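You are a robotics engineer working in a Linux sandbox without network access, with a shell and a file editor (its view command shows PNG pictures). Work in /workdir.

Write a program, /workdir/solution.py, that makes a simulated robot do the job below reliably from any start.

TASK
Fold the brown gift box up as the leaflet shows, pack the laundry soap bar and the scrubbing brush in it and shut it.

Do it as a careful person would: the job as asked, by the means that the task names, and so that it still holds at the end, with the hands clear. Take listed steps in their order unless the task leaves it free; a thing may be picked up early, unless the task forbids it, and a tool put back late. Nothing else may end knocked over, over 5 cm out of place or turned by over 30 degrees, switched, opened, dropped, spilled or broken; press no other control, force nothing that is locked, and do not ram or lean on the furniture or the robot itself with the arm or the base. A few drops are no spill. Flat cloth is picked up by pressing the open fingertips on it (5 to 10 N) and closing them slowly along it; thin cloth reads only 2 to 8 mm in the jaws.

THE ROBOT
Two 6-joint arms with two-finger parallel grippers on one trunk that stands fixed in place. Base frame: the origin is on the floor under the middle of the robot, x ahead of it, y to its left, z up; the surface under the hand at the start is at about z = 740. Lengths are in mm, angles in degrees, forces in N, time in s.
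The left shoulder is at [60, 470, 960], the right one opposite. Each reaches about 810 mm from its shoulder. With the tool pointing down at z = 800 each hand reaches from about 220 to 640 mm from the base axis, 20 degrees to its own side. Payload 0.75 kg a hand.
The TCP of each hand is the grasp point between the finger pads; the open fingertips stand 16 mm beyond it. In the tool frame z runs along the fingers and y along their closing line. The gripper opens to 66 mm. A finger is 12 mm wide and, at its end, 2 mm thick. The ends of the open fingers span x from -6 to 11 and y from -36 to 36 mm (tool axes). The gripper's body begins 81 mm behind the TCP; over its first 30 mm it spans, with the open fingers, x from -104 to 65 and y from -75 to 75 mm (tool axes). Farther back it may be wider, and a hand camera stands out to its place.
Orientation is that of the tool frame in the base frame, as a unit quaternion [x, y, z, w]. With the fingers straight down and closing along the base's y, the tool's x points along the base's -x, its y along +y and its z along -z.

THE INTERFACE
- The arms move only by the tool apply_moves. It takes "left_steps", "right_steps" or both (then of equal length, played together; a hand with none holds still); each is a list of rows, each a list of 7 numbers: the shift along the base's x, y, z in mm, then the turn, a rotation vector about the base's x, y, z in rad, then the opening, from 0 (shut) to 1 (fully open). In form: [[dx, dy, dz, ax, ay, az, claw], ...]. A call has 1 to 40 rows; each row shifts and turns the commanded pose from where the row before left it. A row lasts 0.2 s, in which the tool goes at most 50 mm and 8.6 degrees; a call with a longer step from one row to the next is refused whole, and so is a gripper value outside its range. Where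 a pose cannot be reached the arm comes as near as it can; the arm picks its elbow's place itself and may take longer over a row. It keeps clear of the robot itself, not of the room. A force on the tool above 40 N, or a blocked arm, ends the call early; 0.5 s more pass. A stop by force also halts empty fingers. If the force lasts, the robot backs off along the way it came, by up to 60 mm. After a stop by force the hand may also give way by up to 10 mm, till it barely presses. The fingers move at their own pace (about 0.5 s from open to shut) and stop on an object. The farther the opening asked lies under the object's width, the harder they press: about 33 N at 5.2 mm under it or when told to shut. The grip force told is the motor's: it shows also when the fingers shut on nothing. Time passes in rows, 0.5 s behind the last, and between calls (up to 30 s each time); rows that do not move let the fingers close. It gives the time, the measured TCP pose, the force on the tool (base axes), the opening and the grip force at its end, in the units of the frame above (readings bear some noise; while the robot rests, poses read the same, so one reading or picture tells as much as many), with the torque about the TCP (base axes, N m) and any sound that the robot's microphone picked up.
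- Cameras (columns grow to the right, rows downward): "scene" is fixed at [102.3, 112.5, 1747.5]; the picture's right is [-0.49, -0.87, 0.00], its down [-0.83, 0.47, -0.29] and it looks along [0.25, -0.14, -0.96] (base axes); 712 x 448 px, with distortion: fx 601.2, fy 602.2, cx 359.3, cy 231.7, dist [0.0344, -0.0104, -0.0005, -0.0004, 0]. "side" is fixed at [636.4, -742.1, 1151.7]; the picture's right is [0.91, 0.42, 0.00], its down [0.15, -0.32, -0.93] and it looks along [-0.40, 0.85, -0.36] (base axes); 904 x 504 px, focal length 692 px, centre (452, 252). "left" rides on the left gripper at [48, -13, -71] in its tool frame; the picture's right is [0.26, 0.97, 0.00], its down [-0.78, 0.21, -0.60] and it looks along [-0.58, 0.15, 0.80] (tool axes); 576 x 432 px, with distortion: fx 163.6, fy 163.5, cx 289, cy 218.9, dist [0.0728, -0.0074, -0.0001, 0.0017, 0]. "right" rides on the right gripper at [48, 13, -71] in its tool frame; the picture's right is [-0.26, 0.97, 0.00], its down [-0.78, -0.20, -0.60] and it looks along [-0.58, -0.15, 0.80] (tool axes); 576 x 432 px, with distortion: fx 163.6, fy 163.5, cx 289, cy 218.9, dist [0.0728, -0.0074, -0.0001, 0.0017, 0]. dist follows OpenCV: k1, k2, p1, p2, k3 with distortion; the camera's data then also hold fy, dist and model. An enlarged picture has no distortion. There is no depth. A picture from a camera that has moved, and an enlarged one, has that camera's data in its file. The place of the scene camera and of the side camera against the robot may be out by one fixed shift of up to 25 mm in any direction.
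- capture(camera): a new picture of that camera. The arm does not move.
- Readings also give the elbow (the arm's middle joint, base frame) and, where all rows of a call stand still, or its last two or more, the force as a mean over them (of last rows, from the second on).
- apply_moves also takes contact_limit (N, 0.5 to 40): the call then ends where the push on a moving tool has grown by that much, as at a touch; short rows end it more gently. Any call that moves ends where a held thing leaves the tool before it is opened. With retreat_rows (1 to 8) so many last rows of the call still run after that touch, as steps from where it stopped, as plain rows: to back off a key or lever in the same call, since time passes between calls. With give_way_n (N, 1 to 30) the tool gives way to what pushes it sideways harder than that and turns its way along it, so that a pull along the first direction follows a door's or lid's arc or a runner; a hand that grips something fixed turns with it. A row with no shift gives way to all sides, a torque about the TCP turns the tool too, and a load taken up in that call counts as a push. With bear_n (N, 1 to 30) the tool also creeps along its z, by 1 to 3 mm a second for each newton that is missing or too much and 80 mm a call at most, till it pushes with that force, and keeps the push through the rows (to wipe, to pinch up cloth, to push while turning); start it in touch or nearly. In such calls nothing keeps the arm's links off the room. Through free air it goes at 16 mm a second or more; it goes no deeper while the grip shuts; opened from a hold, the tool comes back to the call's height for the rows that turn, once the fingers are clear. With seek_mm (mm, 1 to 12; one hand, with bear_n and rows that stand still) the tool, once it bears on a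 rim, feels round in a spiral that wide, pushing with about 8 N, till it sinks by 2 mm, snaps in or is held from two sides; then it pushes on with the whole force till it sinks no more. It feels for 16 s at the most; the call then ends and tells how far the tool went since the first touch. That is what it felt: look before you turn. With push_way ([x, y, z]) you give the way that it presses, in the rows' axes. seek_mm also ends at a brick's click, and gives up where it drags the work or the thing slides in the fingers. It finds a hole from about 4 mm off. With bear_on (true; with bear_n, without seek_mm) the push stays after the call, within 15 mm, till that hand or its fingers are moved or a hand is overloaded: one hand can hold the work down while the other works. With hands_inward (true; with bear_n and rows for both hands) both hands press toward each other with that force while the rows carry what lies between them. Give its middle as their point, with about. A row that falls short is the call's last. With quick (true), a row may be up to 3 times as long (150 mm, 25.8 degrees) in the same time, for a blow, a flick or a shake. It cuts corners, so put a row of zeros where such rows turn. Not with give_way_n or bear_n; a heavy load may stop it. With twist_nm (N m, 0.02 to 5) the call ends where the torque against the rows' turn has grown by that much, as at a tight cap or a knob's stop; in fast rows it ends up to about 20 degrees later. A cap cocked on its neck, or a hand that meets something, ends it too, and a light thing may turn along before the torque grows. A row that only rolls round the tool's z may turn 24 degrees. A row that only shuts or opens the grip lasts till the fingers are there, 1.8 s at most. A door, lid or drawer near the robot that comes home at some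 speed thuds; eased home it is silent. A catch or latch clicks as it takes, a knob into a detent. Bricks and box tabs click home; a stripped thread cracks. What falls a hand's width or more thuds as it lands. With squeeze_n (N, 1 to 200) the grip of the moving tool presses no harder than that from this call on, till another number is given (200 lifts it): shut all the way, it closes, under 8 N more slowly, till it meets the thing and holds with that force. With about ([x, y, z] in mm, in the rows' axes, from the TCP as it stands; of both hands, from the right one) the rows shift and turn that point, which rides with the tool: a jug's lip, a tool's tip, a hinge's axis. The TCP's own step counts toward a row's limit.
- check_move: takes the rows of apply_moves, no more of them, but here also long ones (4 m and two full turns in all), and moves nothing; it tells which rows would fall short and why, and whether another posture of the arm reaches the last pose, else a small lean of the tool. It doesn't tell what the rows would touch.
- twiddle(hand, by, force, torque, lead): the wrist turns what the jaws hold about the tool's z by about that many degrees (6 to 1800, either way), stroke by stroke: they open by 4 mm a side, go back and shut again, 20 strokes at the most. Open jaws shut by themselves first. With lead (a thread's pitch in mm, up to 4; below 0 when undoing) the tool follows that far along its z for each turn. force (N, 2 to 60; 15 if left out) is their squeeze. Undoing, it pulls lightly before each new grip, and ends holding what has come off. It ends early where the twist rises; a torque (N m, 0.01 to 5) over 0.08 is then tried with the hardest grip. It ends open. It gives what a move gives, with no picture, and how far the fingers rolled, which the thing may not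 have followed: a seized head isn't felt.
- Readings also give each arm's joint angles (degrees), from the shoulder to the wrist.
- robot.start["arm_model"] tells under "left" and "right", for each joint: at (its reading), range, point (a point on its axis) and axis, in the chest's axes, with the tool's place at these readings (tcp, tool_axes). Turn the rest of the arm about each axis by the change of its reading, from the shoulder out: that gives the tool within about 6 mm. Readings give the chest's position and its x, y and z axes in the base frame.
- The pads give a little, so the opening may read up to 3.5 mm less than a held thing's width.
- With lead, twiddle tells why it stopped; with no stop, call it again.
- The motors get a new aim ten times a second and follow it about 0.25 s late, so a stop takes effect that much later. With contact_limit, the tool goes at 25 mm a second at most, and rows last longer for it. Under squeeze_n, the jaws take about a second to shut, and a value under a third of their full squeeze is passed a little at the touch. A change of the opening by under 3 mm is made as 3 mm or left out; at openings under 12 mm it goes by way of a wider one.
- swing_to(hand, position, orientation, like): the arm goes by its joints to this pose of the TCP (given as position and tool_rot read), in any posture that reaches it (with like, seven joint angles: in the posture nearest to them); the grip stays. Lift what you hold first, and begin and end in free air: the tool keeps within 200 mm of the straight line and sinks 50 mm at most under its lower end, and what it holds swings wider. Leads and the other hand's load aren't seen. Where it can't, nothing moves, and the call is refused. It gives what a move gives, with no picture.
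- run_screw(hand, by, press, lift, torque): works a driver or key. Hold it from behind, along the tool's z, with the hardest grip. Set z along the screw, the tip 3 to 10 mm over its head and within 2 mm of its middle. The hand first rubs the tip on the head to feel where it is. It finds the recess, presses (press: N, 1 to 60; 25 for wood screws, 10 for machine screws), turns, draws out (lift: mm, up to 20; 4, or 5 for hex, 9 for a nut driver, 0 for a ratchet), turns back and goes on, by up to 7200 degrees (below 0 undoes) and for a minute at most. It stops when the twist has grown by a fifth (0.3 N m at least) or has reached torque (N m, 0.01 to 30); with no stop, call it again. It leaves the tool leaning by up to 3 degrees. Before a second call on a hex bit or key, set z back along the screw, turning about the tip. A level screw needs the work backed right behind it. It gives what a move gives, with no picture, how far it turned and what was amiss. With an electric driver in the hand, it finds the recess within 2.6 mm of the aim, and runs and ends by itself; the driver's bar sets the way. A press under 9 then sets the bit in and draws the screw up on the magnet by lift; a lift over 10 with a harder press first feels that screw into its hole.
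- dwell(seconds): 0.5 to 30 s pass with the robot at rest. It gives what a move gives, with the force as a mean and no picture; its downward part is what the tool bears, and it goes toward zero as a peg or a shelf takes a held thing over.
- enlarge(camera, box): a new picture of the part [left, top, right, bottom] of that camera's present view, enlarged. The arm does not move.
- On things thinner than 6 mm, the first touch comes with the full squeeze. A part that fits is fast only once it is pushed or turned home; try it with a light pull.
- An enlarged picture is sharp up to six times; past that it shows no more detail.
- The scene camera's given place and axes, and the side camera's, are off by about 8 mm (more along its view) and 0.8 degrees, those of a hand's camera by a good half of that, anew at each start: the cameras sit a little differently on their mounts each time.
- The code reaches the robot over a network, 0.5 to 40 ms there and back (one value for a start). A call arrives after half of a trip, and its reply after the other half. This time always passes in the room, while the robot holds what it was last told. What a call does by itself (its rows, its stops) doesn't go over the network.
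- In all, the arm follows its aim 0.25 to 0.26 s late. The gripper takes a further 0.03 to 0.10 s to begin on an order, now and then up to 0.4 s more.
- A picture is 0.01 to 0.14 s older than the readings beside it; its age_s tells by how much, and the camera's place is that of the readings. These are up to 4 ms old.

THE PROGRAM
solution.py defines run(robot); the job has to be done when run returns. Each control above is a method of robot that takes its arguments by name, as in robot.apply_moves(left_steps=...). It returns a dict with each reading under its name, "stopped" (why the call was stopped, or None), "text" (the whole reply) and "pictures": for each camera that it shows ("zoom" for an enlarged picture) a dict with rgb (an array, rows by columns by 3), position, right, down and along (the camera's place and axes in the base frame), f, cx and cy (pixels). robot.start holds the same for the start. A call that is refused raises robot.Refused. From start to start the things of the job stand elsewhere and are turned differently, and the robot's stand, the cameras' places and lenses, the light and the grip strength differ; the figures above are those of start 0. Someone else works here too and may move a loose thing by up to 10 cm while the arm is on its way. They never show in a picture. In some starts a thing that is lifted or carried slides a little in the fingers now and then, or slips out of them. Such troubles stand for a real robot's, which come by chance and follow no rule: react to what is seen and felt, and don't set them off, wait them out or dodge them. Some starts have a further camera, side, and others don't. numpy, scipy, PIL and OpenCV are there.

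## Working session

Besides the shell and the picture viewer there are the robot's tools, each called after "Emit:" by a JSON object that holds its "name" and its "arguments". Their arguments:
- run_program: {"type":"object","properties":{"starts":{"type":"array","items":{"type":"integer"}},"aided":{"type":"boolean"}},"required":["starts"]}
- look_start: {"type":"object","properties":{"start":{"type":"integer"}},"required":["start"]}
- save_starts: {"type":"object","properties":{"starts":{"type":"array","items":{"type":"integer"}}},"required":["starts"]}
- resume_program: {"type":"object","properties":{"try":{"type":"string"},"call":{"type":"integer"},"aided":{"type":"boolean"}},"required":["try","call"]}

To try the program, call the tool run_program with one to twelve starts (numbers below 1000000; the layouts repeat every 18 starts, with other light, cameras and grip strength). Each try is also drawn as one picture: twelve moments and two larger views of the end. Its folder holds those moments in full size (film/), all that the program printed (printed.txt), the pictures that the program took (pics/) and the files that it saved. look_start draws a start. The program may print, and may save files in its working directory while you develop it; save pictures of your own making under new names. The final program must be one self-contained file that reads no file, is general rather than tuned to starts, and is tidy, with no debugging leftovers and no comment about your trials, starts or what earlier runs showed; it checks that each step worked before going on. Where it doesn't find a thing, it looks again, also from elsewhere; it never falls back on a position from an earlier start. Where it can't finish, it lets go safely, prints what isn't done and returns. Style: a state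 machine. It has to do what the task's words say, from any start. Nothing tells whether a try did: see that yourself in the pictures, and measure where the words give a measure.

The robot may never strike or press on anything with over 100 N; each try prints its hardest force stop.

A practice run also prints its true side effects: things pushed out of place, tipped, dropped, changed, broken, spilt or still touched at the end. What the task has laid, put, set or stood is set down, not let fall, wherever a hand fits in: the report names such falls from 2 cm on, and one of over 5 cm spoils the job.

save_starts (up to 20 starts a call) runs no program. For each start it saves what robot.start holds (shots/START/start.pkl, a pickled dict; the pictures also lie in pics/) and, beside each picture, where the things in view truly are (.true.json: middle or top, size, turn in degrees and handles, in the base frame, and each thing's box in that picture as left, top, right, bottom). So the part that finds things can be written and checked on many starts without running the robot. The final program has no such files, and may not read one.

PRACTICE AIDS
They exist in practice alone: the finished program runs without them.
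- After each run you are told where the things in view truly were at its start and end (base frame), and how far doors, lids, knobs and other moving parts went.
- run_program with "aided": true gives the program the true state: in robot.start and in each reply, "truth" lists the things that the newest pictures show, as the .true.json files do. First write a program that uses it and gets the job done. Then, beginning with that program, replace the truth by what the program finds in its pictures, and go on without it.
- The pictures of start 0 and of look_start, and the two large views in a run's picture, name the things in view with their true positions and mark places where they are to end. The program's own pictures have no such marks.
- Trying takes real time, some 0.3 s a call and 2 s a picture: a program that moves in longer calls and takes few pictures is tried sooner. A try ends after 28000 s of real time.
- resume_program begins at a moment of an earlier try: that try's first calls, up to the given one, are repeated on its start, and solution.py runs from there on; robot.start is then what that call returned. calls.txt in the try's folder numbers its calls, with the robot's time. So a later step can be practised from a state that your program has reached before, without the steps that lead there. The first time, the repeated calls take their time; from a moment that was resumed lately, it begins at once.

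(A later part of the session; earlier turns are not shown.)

```bash
cd /workdir && for s in 0 1 3 8 11 12 14 17; do echo "=========== $s"; grep -E '^(####|== |TROUBLE|Not done|The box)' runs/068_start$s/printed.txt | cut -c1-110 | awk '{printf "%s ; ", $0} END {print ""}' | sed -E 's/ +/ /g' | cut -c1-2600; done
```

```text
=========== 0
#### CLEAR t=5 #4 (335,76,-25) p bar=299,-271,754,88,0 brush=428,-247,755,-18,0 cpu 4 ; #### SIDES t=5 #4 (335,76,-25) p bar=299,-271,754,88,0 brush=428,-247,755,-18,0 cpu 4 ; == Nick right side right cost 1.2 z -1,4,-9 tip 121,-41,3 ; == Fold right side right cost 1.6 z -4,3,-8 tip 151,-52,10 anchor -45,0,3 -1,-2,-10 ; == Move to 390,60,72 cpu 28 ; == Carry box left cost 0.5 z 0,-2,-10 tip 94,38,37 ; == Nick left side left cost 1.5 z 1,-2,-10 tip -121,41,3 ; == Fold left side right cost 1.1 z 4,2,-9 tip -149,-51,10 anchor 45,0,3 -1,-2,-10 ; #### EARS t=178 #127 (397,65,73) ls=88 lfe=-36 lbe=-36 rs=85 rfe=-31 rbe=-34 p bar=299,-271,754,88,0 brush=428 ; == TuckEar right back ear left cost 2.3 z -1,-2,-10 tip 109,78,20 anchor -25,-50,3 5,0,-9 ; == TuckEar left back ear right cost 2.9 z 3,0,-9 tip -104,85,28 anchor 25,-50,3 -3,0,-10 ; == TuckEar left back ear right cost 2.3 z 2,-3,-9 tip -53,111,28 anchor 25,-50,3 -3,0,-10 ; == TuckEar right front ear left cost 3.7 z -5,0,-9 tip 101,-94,32 anchor -50,25,3 2,-1,-10 ; == StandSide right side left cost 0.4 z -4,0,-9 tip 114,30,51 anchor -45,100,3 2,-1,-10 ; == Move to 368,30,45 cpu 74 ; == Carry box left cost 0.0 z 0,0,-10 tip 93,0,37 ; == TuckEar left front ear right cost 2.2 z 2,3,-9 tip -106,-111,14 anchor 25,25,3 -5,0,-9 ; == StandSide left side right cost 0.9 z 3,2,-9 tip -113,-31,49 anchor 45,0,3 -0,-3,-10 ; #### FRONT t=422 #297 (371,30,46) ls=89 lfe=91 lbe=98 rs=86 rfe=93 rbe=96 p bar=299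,-271,754,88,0 brush=428,-2 ; == Nick inner wall right cost 1.6 z 2,1,-10 tip 14,-169,3 ; == RaiseFront front wall right cost 1.0 z 3,4,-8 tip -2,-198,10 anchor 0,45,3 0,0,-10 ; == RollOver inner wall right cost 3.2 z 2,4,-9 tip -51,-193,53 anchor -25,120,3 -3,0,-10 ; #### LID_EDGES t=530 #390 (385,17,44) fw=90 wt=95 iw=84? ls=90 lfe=90 lbe=98 rs=90 rfe=90? rbe=96 p bar=299,-2 ; == Nick right lid wing left cost 1.3 z -1,2,-10 tip 112,209,3 ; == Nick right lid wing left cost 1.6 z -1,0,-10 tip 112,210,3 ; == Move to 480,-90,18 cpu 106 ; == Carry box right cost 0.0 z 0,0,-10 tip -91,0,37 ; == Nick lid flap left cost 0.0 z 0,-1,-10 tip 0,302,3 ; == Fold lid flap left cost 1.4 z -2,-4,-9 tip 1,328,10 anchor -30,192,3 4,2,-9 ; == Nick left lid wing left cost 1.4 z 1,0,-10 tip -112,210,3 ; == Fold right lid wing left cost 2.5 z -3,-4,-9 tip 136,237,8 anchor -72,215,3 2,4,-9 ; == Move to 300,-30,288 cpu 122 ; == Carry box right cost 1.2 z -2,0,-10 tip -91,0,37 ; == Fold left lid wing left cost 1.7 z 4,-2,-9 tip -138,223,10 anchor 25,185,3 -2,4,-9 ; #### BACK t=812 #598 (306,-21,-71) fw=90 wt=95 iw=84 lf=52? ls=91 lfe=90 lbe=9
=========== 1
#### CLEAR t=5 #4 (353,105,32) p bar=486,-139,754,98,0 brush=595,-107,755,-58,0 cpu 4 ; == Transfer soap bar right cost 0.4 z 3,-1,-9 tip 30,-484,13 ; == Drag brush right cost 1.0 z 5,0,-9 tip 91,-295,31 ; == Drag brush right cost 1.0 z 5,0,-9 tip 91,-294,31 ; == Drag brush right cost 1.0 z 5,0,-9 tip 91,-294,31 ; == Drag brush right cost 1.0 z 5,0,-9 tip 91,-294,31 ; #### SIDES t=74 #54 (353,105,32) p bar=639,-285,754,17,0 brush=595,-107,755,-58,0 cpu 10 ; == Nick right side left cost 0.0 z -1,0,-10 tip 121,0,3 ; == Fold right side left cost 0.9 z -4,-2,-9 tip 150,1,10 anchor -70,-50,3 1,2,-10 ; == Move to 400,106,41 cpu 27 ; == Carry box left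 cost 0.0 z 0,0,-10 tip 95,0,37 ; == Nick left side left cost 0.1 z 1,0,-10 tip -121,0,3 ; == Fold left side right cost 1.5 z 4,5,-8 tip -153,-53,9 anchor 45,-50,3 -2,-1,-10 ; #### EARS t=229 #174 (402,108,41) ls=86 lfe=-25 lbe=-27 rs=84 rfe=-35? rbe=-35 p bar=639,-285,754,17,0 brush=5 ; == TuckEar right back ear left cost 2.6 z -1,-2,-10 tip 110,78,19 anchor -25,-50,3 5,0,-9 ; == TuckEar left front ear right cost 2.8 z 3,2,-9 tip -97,-108,24 anchor 50,25,3 0,0,-10 ; == Move to 435,90,126 cpu 61 ; == Carry box left cost 0.0 z 0,0,-10 tip 95,0,37 ; == TuckEar right front ear left cost 1.7 z -2,1,-10 tip 106,-82,22 anchor -25,50,3 -0,-5,-9 ; == StandSide right side left cost 0.8 z -4,3,-8 tip 114,28,50 anchor -70,100,3 -1,-2,-10 ; == TuckEar left back ear right cost 3.1 z -0,-3,-9 tip -112,90,5 anchor 25,-25,3 -2,1,-10 ; == StandSide left side right cost 0.7 z 4,-3,-8 tip -118,32,49 anchor 45,0,3 0,0,-10 ; == StandSide left side right cost 0.7 z 4,-3,-8 tip -114,32,50 anchor 45,0,3 0,0,-10 ; == StandSide left side right cost 0.7 z 4,-3,-8 tip -114,32,50 anchor 45,0,3 0,0,-10 ; #### FRONT t=498 #366 (431,100,126) ls=81 lfe=94 lbe=92 rs=86 rfe=91 rbe=97 p bar=639,-285,754,17,0 brush=595, ; == Nick inner wall left cost 2.8 z -2,1,-10 tip -14,-169,3 ; == Move to 412,120,27 cpu 92 ; == Carry box left cost 0.0 z 0,0,-10 tip 93,0,37 ; == RaiseFront front wall right cost 0.9 z 3,4,-8 tip -22,-198,10 anchor -25,45,3 -2,-1,-10 ; == RollOver inner wall right cost 3.1 z 3,4,-8 tip -50,-193,53 anchor -55,100,3 -2,-1,-10 ; == RollOver inner wall right cost 3.3 z 3,5,-8 tip -45,-104,56 anchor -55,120,3 -2,-1,-10 ; == RollOver inner wall right cost 3.9 z 3,5,-8 tip -45,-104,56 anchor -55,120,3 -2,-1,-10 ; == Move to 413,-30,9 cpu 117 ; == Carry box left cost 0.5 z 0,-2,-10 tip -96,0,37 ;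 == RollOver inner wall right cost 2.5 z 1,5,-8 tip 55,-104,55 anchor 55,120,3 0,0,-10 ; == RollOver inner wall right cost 2.7 z 1,5,-8 tip 33,-104,
=========== 3
#### CLEAR t=6 #4 (429,33,-4) p bar=600,-265,754,159,0 brush=469,-245,755,-35,0 cpu 4 ; #### SIDES t=6 #4 (429,33,-4) p bar=600,-265,754,159,0 brush=469,-245,755,-35,0 cpu 4 ; == Nick left side left cost 0.9 z 1,0,-10 tip -121,40,3 ; == Move to 320,100,-4 cpu 34 ; == Drag box left cost 0.0 z 0,0,-10 tip 50,205,3 ; == Drag box left cost 0.0 z 0,0,-10 tip 0,40,3 ; == Drag box left cost 0.0 z 0,0,-10 tip 0,-40,3 ; == Nick right side left cost 0.2 z -1,0,-10 tip 121,40,3 ; == Fold right side left cost 2.2 z -4,-3,-8 tip 149,52,10 anchor -20,0,3 0,5,-9 ; == Move to 412,30,63 cpu 69 ; == Carry box left cost 0.0 z 0,0,-10 tip 95,0,37 ; == Fold left side right cost 1.1 z 4,2,-9 tip -150,-51,10 anchor 45,0,3 -2,-1,-10 ; == Fold left side right cost 0.9 z 4,2,-9 tip -114,-51,51 anchor 45,0,3 -2,-1,-10 ; #### EARS t=297 #195 (428,29,64) ls=92 lfe=-38 lbe=-38 rs=83 rfe=-32 rbe=-30 p bar=600,-265,754,159,0 brush=46 ; == TuckEar right back ear left cost 2.3 z -1,-2,-10 tip 108,82,18 anchor -25,-50,3 4,2,-9 ; == TuckEar left front ear right cost 3.4 z 4,2,-9 tip -105,-94,32 anchor 50,25,3 0,0,-10 ; == TuckEar left back ear right cost 2.8 z 2,-1,-10 tip -110,79,17 anchor 50,-50,3 -1,-2,-10 ; == StandSide left side right cost 0.3 z 4,2,-9 tip -114,-1,51 anchor 45,0,3 -2,-1,-10 ; == Move to 367,30,333 cpu 118 ; == Carry box left cost 1.1 z -2,-2,-10 tip -91,38,37 ; == TuckEar right front ear right cost 2.5 z -2,3,-9 tip 104,-113,15 anchor -0,50,3 -0,-3,-10 ; == StandSide right side right cost 1.0 z -4,3,-8 tip 114,-32,50 anchor -20,0,3 1,-2,-10 ; #### FRONT t=531 #348 (378,26,-27) ls=92 lfe=96 lbe=95 rs=84 rfe=93 rbe=96 rlw=1.1?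 p bar=600,-265,754,159,0 b ; == Nick inner wall right cost 0.5 z 0,1,-10 tip 0,-169,3 ; == Nick inner wall right cost 1.0 z 2,1,-10 tip 14,-169,3 ; == RaiseFront front wall right cost 0.8 z -3,4,-8 tip 2,-198,10 anchor -25,20,3 2,-1,-10 ; == RollOver inner wall right cost 1.6 z -2,4,-9 tip 51,-193,52 anchor 55,120,3 1,-2,-10 ; #### LID_EDGES t=681 #466 (382,20,-27) fw=90 wt=83 iw=96 ls=91 lfe=90 lbe=94 rs=89 rfe=90 rbe=95 rlw=1.0? p ba ; == Nick lid flap left cost 0.0 z 0,-1,-10 tip 0,302,3 ; == Nick left lid wing left cost 1.2 z 1,0,-10 tip -112,210,3 ; == Move to 525,-90,36 cpu 156 ; == Carry box right cost 0.4 z 2,0,-10 tip -38,-73,37 ; == Nick right lid wing left cost 1.1 z -1,0,-10 tip 112,222,3 ; == Fold right lid wing left cost 0.6 z -4,-2,-9 tip 135,236,10 anchor -72,215,3 1,2,-10 ; == Fold lid flap left cost 1.4 z -3,-4,-8 tip 2,327,10 anchor -30,192,3 5,0,-9 ; == Fold left lid wing right cost 3.0 z 3,5,-8 tip -138,208,7 anchor 25,245,3 -
=========== 8
#### CLEAR t=4 #4 (372,-11,-12) p bar=309,-364,754,-177,0 brush=487,-254,755,-123,0 cpu 4 ; #### SIDES t=4 #4 (372,-11,-12) p bar=309,-364,754,-177,0 brush=487,-254,755,-123,0 cpu 4 ; == Nick right side right cost 1.4 z -1,2,-10 tip 121,-41,3 ; == Fold right side right cost 2.8 z -3,5,-8 tip 151,-52,7 anchor -70,0,3 1,-2,-10 ; == Move to 390,0,54 cpu 30 ; == Carry box left cost 1.9 z 2,-4,-9 tip 95,38,37 ; == Carry box left cost 0.1 z 0,-2,-10 tip 94,0,37 ; == Nick left side right cost 1.2 z 1,0,-10 tip -121,0,3 ; == Fold left side right cost 1.2 z 4,5,-8 tip -149,-3,9 anchor 45,0,3 -2,-1,-10 ; #### EARS t=190 #147 (392,2,54) ls=86 lfe=-36 lbe=-36 rs=84 rfe=-28 rbe=-30 p bar=309,-364,754,-177,0 brush=48 ; == TuckEar left front ear right cost 1.6 z 1,2,-10 tip -109,-78,20 anchor 25,50,3 -2,-1,-10 ; == TuckEar right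 back ear left cost 2.3 z -1,-2,-10 tip 108,82,19 anchor -50,-25,3 2,1,-10 ; == Move to 390,90,324 cpu 72 ; == Carry box left cost 1.3 z -2,-2,-10 tip -101,38,36 ; == TuckEar left back ear left cost 1.6 z 1,-2,-10 tip -100,94,21 anchor 0,-50,3 -2,4,-9 ; == StandSide left side left cost 2.0 z 4,-3,-8 tip -114,32,50 anchor 45,-50,3 0,3,-10 ; == TuckEar right front ear right cost 3.1 z -2,4,-9 tip 114,-82,21 anchor -50,25,3 1,-2,-10 ; == StandSide right side right cost 1.5 z -4,3,-8 tip 114,-32,50 anchor -45,0,3 0,0,-10 ; #### FRONT t=419 #301 (387,104,-36) ls=88 lfe=94 lbe=91 rs=85 rfe=92 rbe=96 p bar=309,-364,754,-177,0 brush=48 ; == Nick inner wall left cost 1.8 z 2,1,-10 tip 14,-169,3 ; == RaiseFront front wall right cost 1.3 z -5,4,-8 tip 23,-198,9 anchor 0,20,3 1,-2,-10 ; == RaiseFront front wall right cost 1.4 z -4,3,-9 tip 22,-198,8 anchor 0,45,3 -0,-3,-10 ; == Move to 345,-30,342 cpu 111 ; == Carry box right cost 0.9 z 0,4,-9 tip 95,-38,37 ; == RollOver inner wall right cost 1.8 z -2,4,-9 tip 51,-193,52 anchor 55,120,3 -0,-3,-10 ; #### LID_EDGES t=588 #431 (347,-32,-18) fw=90 wt=88 iw=91 ls=89 lfe=90 lbe=91 rs=89 rfe=90 rbe=96 rlw=1.4? p b ; == Nick lid flap left cost 0.0 z 0,-1,-10 tip 0,302,3 ; == Nick left lid wing left cost 1.7 z 1,0,-10 tip -112,235,3 ; == Fold lid flap left cost 3.8 z 0,-4,-9 tip -40,326,10 anchor -30,192,3 0,6,-8 ; == Nick right lid wing left cost 3.9 z -1,-4,-9 tip 112,223,3 ; == Move to 322,-90,297 cpu 128 ; == Carry box right cost 0.1 z 0,2,-10 tip 92,0,37 ; == Fold right lid wing right cost 1.2 z -4,3,-8 tip 137,208,10 anchor -72,215,3 2,1,-10 ; == Fold left lid wing left cost 1.6 z 5,-1,-8 tip -138,211,12 anchor 25,185,3 -2,4,-9 ; #### BACK t=798 #601 (325,-85,-63) fw=90 wt=88 iw=91 lf=52? ls=89 lfe=90 lbe=91 l
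=========== 11
#### CLEAR t=4 #4 (323,115,-170) p bar=389,-311,754,79,0 brush=521,-266,755,75,0 cpu 4 ; #### SIDES t=4 #4 (323,115,-170) p bar=389,-311,754,79,0 brush=521,-266,755,75,0 cpu 4 ; == Nick left side left cost 0.0 z 1,0,-10 tip -121,0,3 ; == Fold left side left cost 2.0 z 3,4,-9 tip -152,-2,8 anchor 20,50,3 -0,-5,-9 ; == Move to 390,30,126 cpu 25 ; == Carry box right cost 3.8 z -2,-6,-8 tip -93,38,37 ; == Carry box right cost 0.2 z 0,-2,-10 tip -94,0,37 ; == Nick right side left cost 0.3 z -1,0,-10 tip 121,0,3 ; == Nick right side left cost 0.3 z -1,-2,-10 tip 121,1,3 ; == Fold right side left cost 1.2 z -4,3,-8 tip 149,-52,10 anchor -45,0,3 1,-2,-10 ; #### EARS t=206 #156 (388,42,126) ls=86 lfe=-36 lbe=-36 rs=86 rfe=-32 rbe=-33 p bar=389,-311,754,79,0 brush=52 ; == TuckEar right front ear left cost 1.6 z -1,2,-10 tip 107,-81,21 anchor -25,50,3 2,-1,-10 ; == TuckEar left back ear right cost 2.3 z 1,-2,-10 tip -110,76,19 anchor 50,-25,3 -2,1,-10 ; == Move to 345,120,189 cpu 59 ; == Carry box left cost 1.3 z 2,0,-10 tip 101,0,36 ; == Carry box left cost 0.1 z 0,2,-10 tip -95,0,37 ; == TuckEar left front ear left cost 1.8 z 1,2,-10 tip -109,-77,21 anchor 25,50,3 -1,-2,-10 ; == StandSide left side left cost 0.8 z 4,2,-9 tip -114,-31,51 anchor 45,50,3 -1,-2,-10 ; == Move to 368,90,207 cpu 81 ; == Carry box left cost 0.0 z 0,0,-10 tip -93,0,37 ; == TuckEar right back ear right cost 1.9 z -0,-3,-9 tip 99,106,15 anchor -25,-25,3 2,1,-10 ; == Move to 412,120,135 cpu 93 ; == Carry box left cost 0.9 z 2,0,-10 tip 104,0,35 ; #### FRONT t=469 #321 (403,136,136) ls=87 lfe=92 lbe=96 llw=0.8 rs=87 rfe=93 rbe=91 p bar=389,-311,754,79,0 br ; == Nick inner wall left cost 0.4 z 0,1,-10 tip 0,-169,3 ; == RaiseFront front wall left cost 1.6 z -2,4,-9 tip 1,-197,10 anchor 0,45,3 -0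,-5,-9 ; == Move to 435,0,342 cpu 109 ; == Carry box left cost 0.9 z -2,-2,-10 tip -93,0,37 ; == RollOver inner wall right cost 2.2 z 0,4,-9 tip 30,-194,50 anchor 25,120,3 3,0,-10 ; #### LID_EDGES t=618 #430 (436,3,-18) fw=90 wt=80 iw=99 ls=89 lfe=90 lbe=96 llw=0.8 rs=89 rfe=90 rbe=91 rlw=0. ; == Nick lid flap left cost 0.0 z 0,-1,-10 tip 0,302,3 ; == Nick left lid wing left cost 1.1 z 1,0,-10 tip -112,210,3 ; == Move to 525,210,144 cpu 139 ; == Carry box left cost 1.1 z 0,-4,-9 tip -93,38,37 ; == Carry box left cost 0.0 z 0,0,-10 tip 91,0,37 ; == Fold left lid wing right cost 1.3 z 3,-4,-9 tip -138,237,8 anchor 72,215,3 -1,2,-10 ; == Fold lid flap right cost 1.3 z 3,-4,-8 tip -42,328,10 anchor 0,192,3 -1,2,-10 ; == Nick right lid wing left cost 1.6 z -1,2,-10 tip 112,209,3 ; == Nick right lid wing left 
=========== 12
#### CLEAR t=4 #4 (440,101,-1) p bar=421,-251,754,-123,0 brush=598,-252,755,65,0 cpu 4 ; #### SIDES t=4 #4 (440,101,-1) p bar=421,-251,754,-123,0 brush=598,-252,755,65,0 cpu 4 ; == Nick left side left cost 0.1 z 1,0,-10 tip -121,0,3 ; == Move to 320,100,-1 cpu 32 ; == Drag box left cost 0.0 z 0,0,-10 tip 0,40,3 ; == Nick right side left cost 0.3 z -1,0,-10 tip 121,40,3 ; == Fold right side left cost 3.2 z -3,-4,-9 tip 152,52,8 anchor -20,0,3 0,5,-9 ; == Move to 412,30,63 cpu 76 ; == Carry box left cost 0.0 z 0,0,-10 tip 96,0,37 ; == Fold left side right cost 1.1 z 4,2,-9 tip -151,-51,10 anchor 45,0,3 -2,-1,-10 ; == Fold left side right cost 0.9 z 4,2,-9 tip -114,-51,51 anchor 45,0,3 -2,-1,-10 ; #### EARS t=258 #168 (411,35,65) ls=92 lfe=-39 lbe=-39 rs=83 rfe=-32 rbe=-30 p bar=421,-251,754,-123,0 brush=5 ; == TuckEar right back ear left cost 2.3 z -1,-2,-10 tip 108,82,18 anchor -25,-50,3 4,2,-9 ; == TuckEar left front ear right cost 3.4 z 4,2,-9 tip -106,-94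,32 anchor 25,0,3 -3,0,-10 ; == TuckEar left back ear right cost 2.6 z 2,-1,-10 tip -110,76,17 anchor 50,-50,3 -1,-2,-10 ; == StandSide left side right cost 0.3 z 4,2,-9 tip -114,-1,51 anchor 45,0,3 -2,-1,-10 ; == Move to 368,30,333 cpu 129 ; == Carry box left cost 1.1 z -2,-2,-10 tip -91,38,37 ; == TuckEar right front ear right cost 2.5 z -2,3,-9 tip 103,-114,15 anchor -50,0,3 -0,-5,-9 ; == StandSide right side right cost 0.8 z -4,3,-8 tip 114,-32,50 anchor -45,0,3 -0,-3,-10 ; #### FRONT t=488 #314 (366,28,-27) ls=92 lfe=96 lbe=92 rs=84 rfe=92 rbe=96 p bar=421,-251,754,-123,0 brush=598 ; == Nick inner wall right cost 0.5 z 0,1,-10 tip 0,-169,3 ; == Nick inner wall right cost 0.9 z 2,1,-10 tip 14,-169,3 ; == RaiseFront front wall right cost 1.1 z -3,4,-8 tip 2,-196,10 anchor -25,20,3 1,-2,-10 ; == RollOver inner wall right cost 1.6 z -2,4,-9 tip 51,-194,51 anchor 55,100,3 1,-2,-10 ; == RollOver inner wall right cost 2.0 z -1,5,-8 tip 49,-104,55 anchor 55,120,3 1,-2,-10 ; == RollOver inner wall right cost 2.8 z 0,5,-8 tip 52,-104,55 anchor 55,100,3 2,-1,-10 ; == Move to 345,-30,342 cpu 175 ; == Carry box left cost 1.2 z -2,-2,-10 tip -90,38,37 ; == RollOver inner wall right cost 1.8 z -1,5,-8 tip 49,-104,55 anchor 55,100,3 1,-2,-10 ; Not done: roll the front wall over the ears and lock its tabs; fold the lid's wings and flap; raise the back w ; 
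=========== 14
#### CLEAR t=6 #4 (313,175,18) p bar=611,-104,754,79,0 brush=538,77,755,39,0 cpu 4 ; == Drag soap bar right cost 1.1 z 4,2,-9 tip 190,-374,28 ; == Transfer soap bar right cost 2.0 z 5,-4,-8 tip 152,-537,13 ; == Drag brush left cost 0.6 z 2,-4,-9 tip 211,-158,31 ; == Transfer brush left cost 2.3 z 3,-3,-9 tip 302,-81,13 ; #### SIDES t=111 #76 (313,175,18) p bar=631,-290,754,-12,0 brush=630,184,755,3,0 cpu 10 ; == Nick right side left cost 0.0 z -1,0,-10 tip 121,0,3 ; == Fold right side left cost 1.4 z -4,-2,-9 tip 149,-49,10 anchor -45,-100,3 0,5,-9 ; == Fold right side left cost 1.4 z -4,-2,-9 tip 114,-49,51 anchor -70,-100,3 0,5,-9 ; == Move to 435,60,54 cpu 34 ; == Carry box left cost 0.1 z 0,-2,-10 tip 95,0,37 ; == Nick left side left cost 0.4 z 1,-2,-10 tip -121,41,3 ; == Fold left side right cost 1.4 z 4,3,-8 tip -150,-2,10 anchor 45,50,3 -1,-2,-10 ; #### EARS t=309 #226 (441,63,54) ls=86 lfe=-34 lbe=-34 rs=84 rfe=-10 rbe=-10 p bar=631,-290,754,-12,0 brush=63 ; == TuckEar right back ear left cost 2.8 z -1,-2,-10 tip 92,102,20 anchor -25,-50,3 4,2,-9 ; == TuckEar left front ear right cost 3.4 z 5,0,-9 tip -102,-103,32 anchor 0,25,3 -2,-1,-10 ; == TuckEar left back ear right cost 3.9 z 3,0,-9 tip -105,88,23 anchor 50,0,3 -3,0,-10 ; == StandSide left side right cost 0.3 z 4,2,-9 tip -114,-31,51 anchor 45,0,3 -0,-3,-10 ; == Move to 345,30,342 cpu 73 ; == Carry box left cost 1.2 z 2,-4,-9 tip 105,0,35 ; == Carry box right cost 0.4 z 0,2,-10 tip 95,-38,37 ; == TuckEar right front ear right cost 2.2 z -2,3,-9 tip 84,-129,18 anchor -0,50,3 -0,-5,-9 ; == StandSide right side right cost 1.6 z -4,3,-8 tip 114,-32,50 anchor -20,0,3 1,-2,-10 ; #### FRONT t=554 #392 (350,28,-18) ls=87 lfe=96 lbe=93 llw=1.4 rs=85 rfe=92 rbe=93 p bar=631,-290,754,-12,0 br ; == Move to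 458,-30,9 cpu 89 ; == Carry box left cost 1.1 z 0,-2,-10 tip -92,38,37 ; == Nick inner wall right cost 0.9 z 2,1,-10 tip 14,-169,3 ; == RaiseFront front wall right cost 0.6 z 0,4,-9 tip 0,-198,10 anchor 0,45,3 -0,-5,-9 ; == RollOver inner wall right cost 3.6 z 2,4,-9 tip 31,-193,52 anchor 25,120,3 2,-1,-10 ; == PressTabs tabs right cost 0.0 z 0,0,-10 tip -72,-71,61 ; #### LID_EDGES t=694 #497 (466,-37,9) fw=90 wt=90 iw=90 ls=89 lfe=90 lbe=93 llw=1.3 rs=89 rfe=90? rbe=92 p bar ; == Nick lid flap left cost 0.0 z 0,-1,-10 tip 0,302,3 ; == Nick left lid wing left cost 1.1 z 1,0,-10 tip -112,210,3 ; == Fold lid flap left cost 3.2 z -2,-4,-9 tip -39,328,10 anchor -60,192,3 3,6,-8 ; == Move to 570,-120,45 cpu 118 ; == Carry box right cost 0.0 z 0,0,-10 tip -92,0,37 ; == Fold left lid wing right cost 1.2 z 3,
=========== 17
#### CLEAR t=6 #4 (349,199,74) p bar=448,-23,754,-142,0 brush=604,-97,755,-167,0 cpu 4 ; == Transfer soap bar right cost 0.4 z 2,-3,-9 tip -400,-405,13 ; #### SIDES t=19 #15 (349,199,74) p bar=448,-23,754,-142,0 brush=604,-97,755,-167,0 cpu 6 ; == Nick left side left cost 0.0 z 1,0,-10 tip -121,0,3 ; == Nick right side left cost 0.0 z -1,0,-10 tip 121,0,3 ; == Fold right side left cost 1.7 z -4,0,-9 tip 151,0,10 anchor -70,0,3 5,0,-9 ; == Fold left side right cost 3.3 z 5,0,-8 tip -151,0,12 anchor 45,-50,3 -2,1,-10 ; #### EARS t=152 #128 (350,198,74) ls=87 lfe=-36 lbe=-36 rs=84 rfe=-33 rbe=-33 p bar=448,-23,754,-142,0 brush=6 ; == Move to 413,180,108 cpu 34 ; == Carry box left cost 0.0 z 0,0,-10 tip 95,0,37 ; == TuckEar right front ear left cost 3.4 z -1,2,-10 tip 109,-80,18 anchor -50,105,3 4,-2,-9 ; == Transfer brush right cost 1.9 z 3,-5,-8 tip -520,-43,13 ; Not done: turn the ears in; roll the front wall over the ears and lock its tabs; fold the lid's wings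 and flap ; 
```

```bash
cd /workdir && for s in 0 1 3 8 11 12 14 17; do echo "=========== $s"; grep -n -E 'TROUBLE|NOTE' runs/068_start$s/printed.txt | cut -c1-190; done
```

```text
=========== 0
95:   TROUBLE stopped in row 5 (right hand): the held thing left the tool; the commanded pose is now the measured one t=241 #171 (430,64,92) fw=0.4 bw=-0.2 l=-0.0 ls=82 lbe=77 rs=85
196:   NOTE heard: click, click
364:   TROUBLE the box is not where it was t=973 #711 (315,-92,-31) 
372:   TROUBLE the box is not where it was t=1002 #729 (295,-141,-41) 
395:   TROUBLE the box is not where it was t=1060 #768 (318,-104,-105) bw=48 rbe=96
408:   TROUBLE the box is not where it was t=1114 #802 (347,-67,-108) 
410:   TROUBLE the box does not look as it should t=1119 #807 (347,-67,-108) 
=========== 1
11:   TROUBLE the box is not where it was t=34 #26 (353,105,32) 
15:   TROUBLE the box is not where it was t=45 #34 (353,105,32) 
19:   TROUBLE the box is not where it was t=56 #41 (353,105,32) 
23:   TROUBLE the box is not where it was t=68 #49 (353,105,32) 
228:   TROUBLE the tabs did not click t=638 #468 (398,129,26) fw=51 wt=39 iw=70 ls=81 lfe=88 rs=86 rfe=88
237:   TROUBLE stopped in row 3 (right hand): the held thing left the tool; the commanded pose is now the measured one t=662 #485 (397,129,25) fw=82 wt=30 iw=73 lfe=88
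246:   TROUBLE stopped in row 3 (right hand): the held thing left the tool; the commanded pose is now the measured one t=683 #503 (390,148,24) fw=80 wt=27 iw=77 ls=81 lfe=88
260:   TROUBLE stopped in row 2 (right hand): the held thing left the tool; the commanded pose is now the measured one t=739 #536 (402,-30,9) fw=68 wt=31 iw=71 lfe=87
=========== 3
237:   NOTE heard: click, click
268:   TROUBLE stopped in row 2 (left hand): the force on the tool passed its limit at 48 N (the readings are from after the  t=739 #507 (380,20,-27) llw=11
383:   TROUBLE the box is not where it was t=1084 #748 (364,-45,-41) 
388:   TROUBLE the box is not where it was t=1105 #762 (364,-45,-41) wt=84 iw=96 lfe=90 rfe=90
393:   TROUBLE the box is not where it was t=1125 #775 (364,-45,-41) 
398:   TROUBLE the box is not where it was t=1146 #787 (364,-45,-41) fw=90
406:   TROUBLE the box is not where it was t=1174 #805 (312,-110,-45^20) lf=35 lfe=91 p bar=345,-126,780,-137,20 brush=302,-75,780,-135,20
=========== 8
168:   TROUBLE stopped in row 2 (right hand): the force on the tool passed its limit at 40 N (the readings are from after the t=466 #341 (389,102,-36) 
202:   NOTE heard: click, click
232:   TROUBLE stopped in row 2 (left hand): the force on the tool passed its limit at 50 N (the readings are from after the  t=645 #473 (346,-31,-18) llw=12
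=========== 11
217:   NOTE heard: click, click
=========== 12
225:   TROUBLE the tabs did not click t=620 #421 (380,47,-26) fw=52 wt=39 iw=71 rs=84 rfe=88
244:   TROUBLE the tabs did not click t=672 #464 (393,62,-25) fw=52 wt=42 iw=71 rs=84 rfe=88
263:   TROUBLE the tabs did not click t=721 #503 (406,77,-24) fw=52 wt=42 iw=71 rs=84 rfe=88
283:   TROUBLE no free way for the arms t=795 #539 (342,-32,-18^1) 
285:   TROUBLE the box is not to be seen t=802 #544 (206,-133,-1^58) 
=========== 14
225:   TROUBLE no free way for the arms t=669 #476 (465,-35,9) wt=73 iw=107
229:   NOTE heard: click, click
360:   TROUBLE the soap bar has been moved t=1041 #757 (392,39,-19) 
=========== 17
7:   TROUBLE a finger has landed on the soap bar t=15 #10 (349,199,74) 
94:   TROUBLE the brush is not between the fingers t=240 #170 (416,181,109) 
96:   TROUBLE no place on the table suits the next step t=248 #175 (416,181,109) 
98:   TROUBLE no place on the table suits the next step t=263 #179 (416,181,109) 
100:   TROUBLE no place on the table suits the next step t=280 #183 (416,181,109) 
102:   TROUBLE no place on the table suits the next step t=296 #187 (416,181,109) 
```

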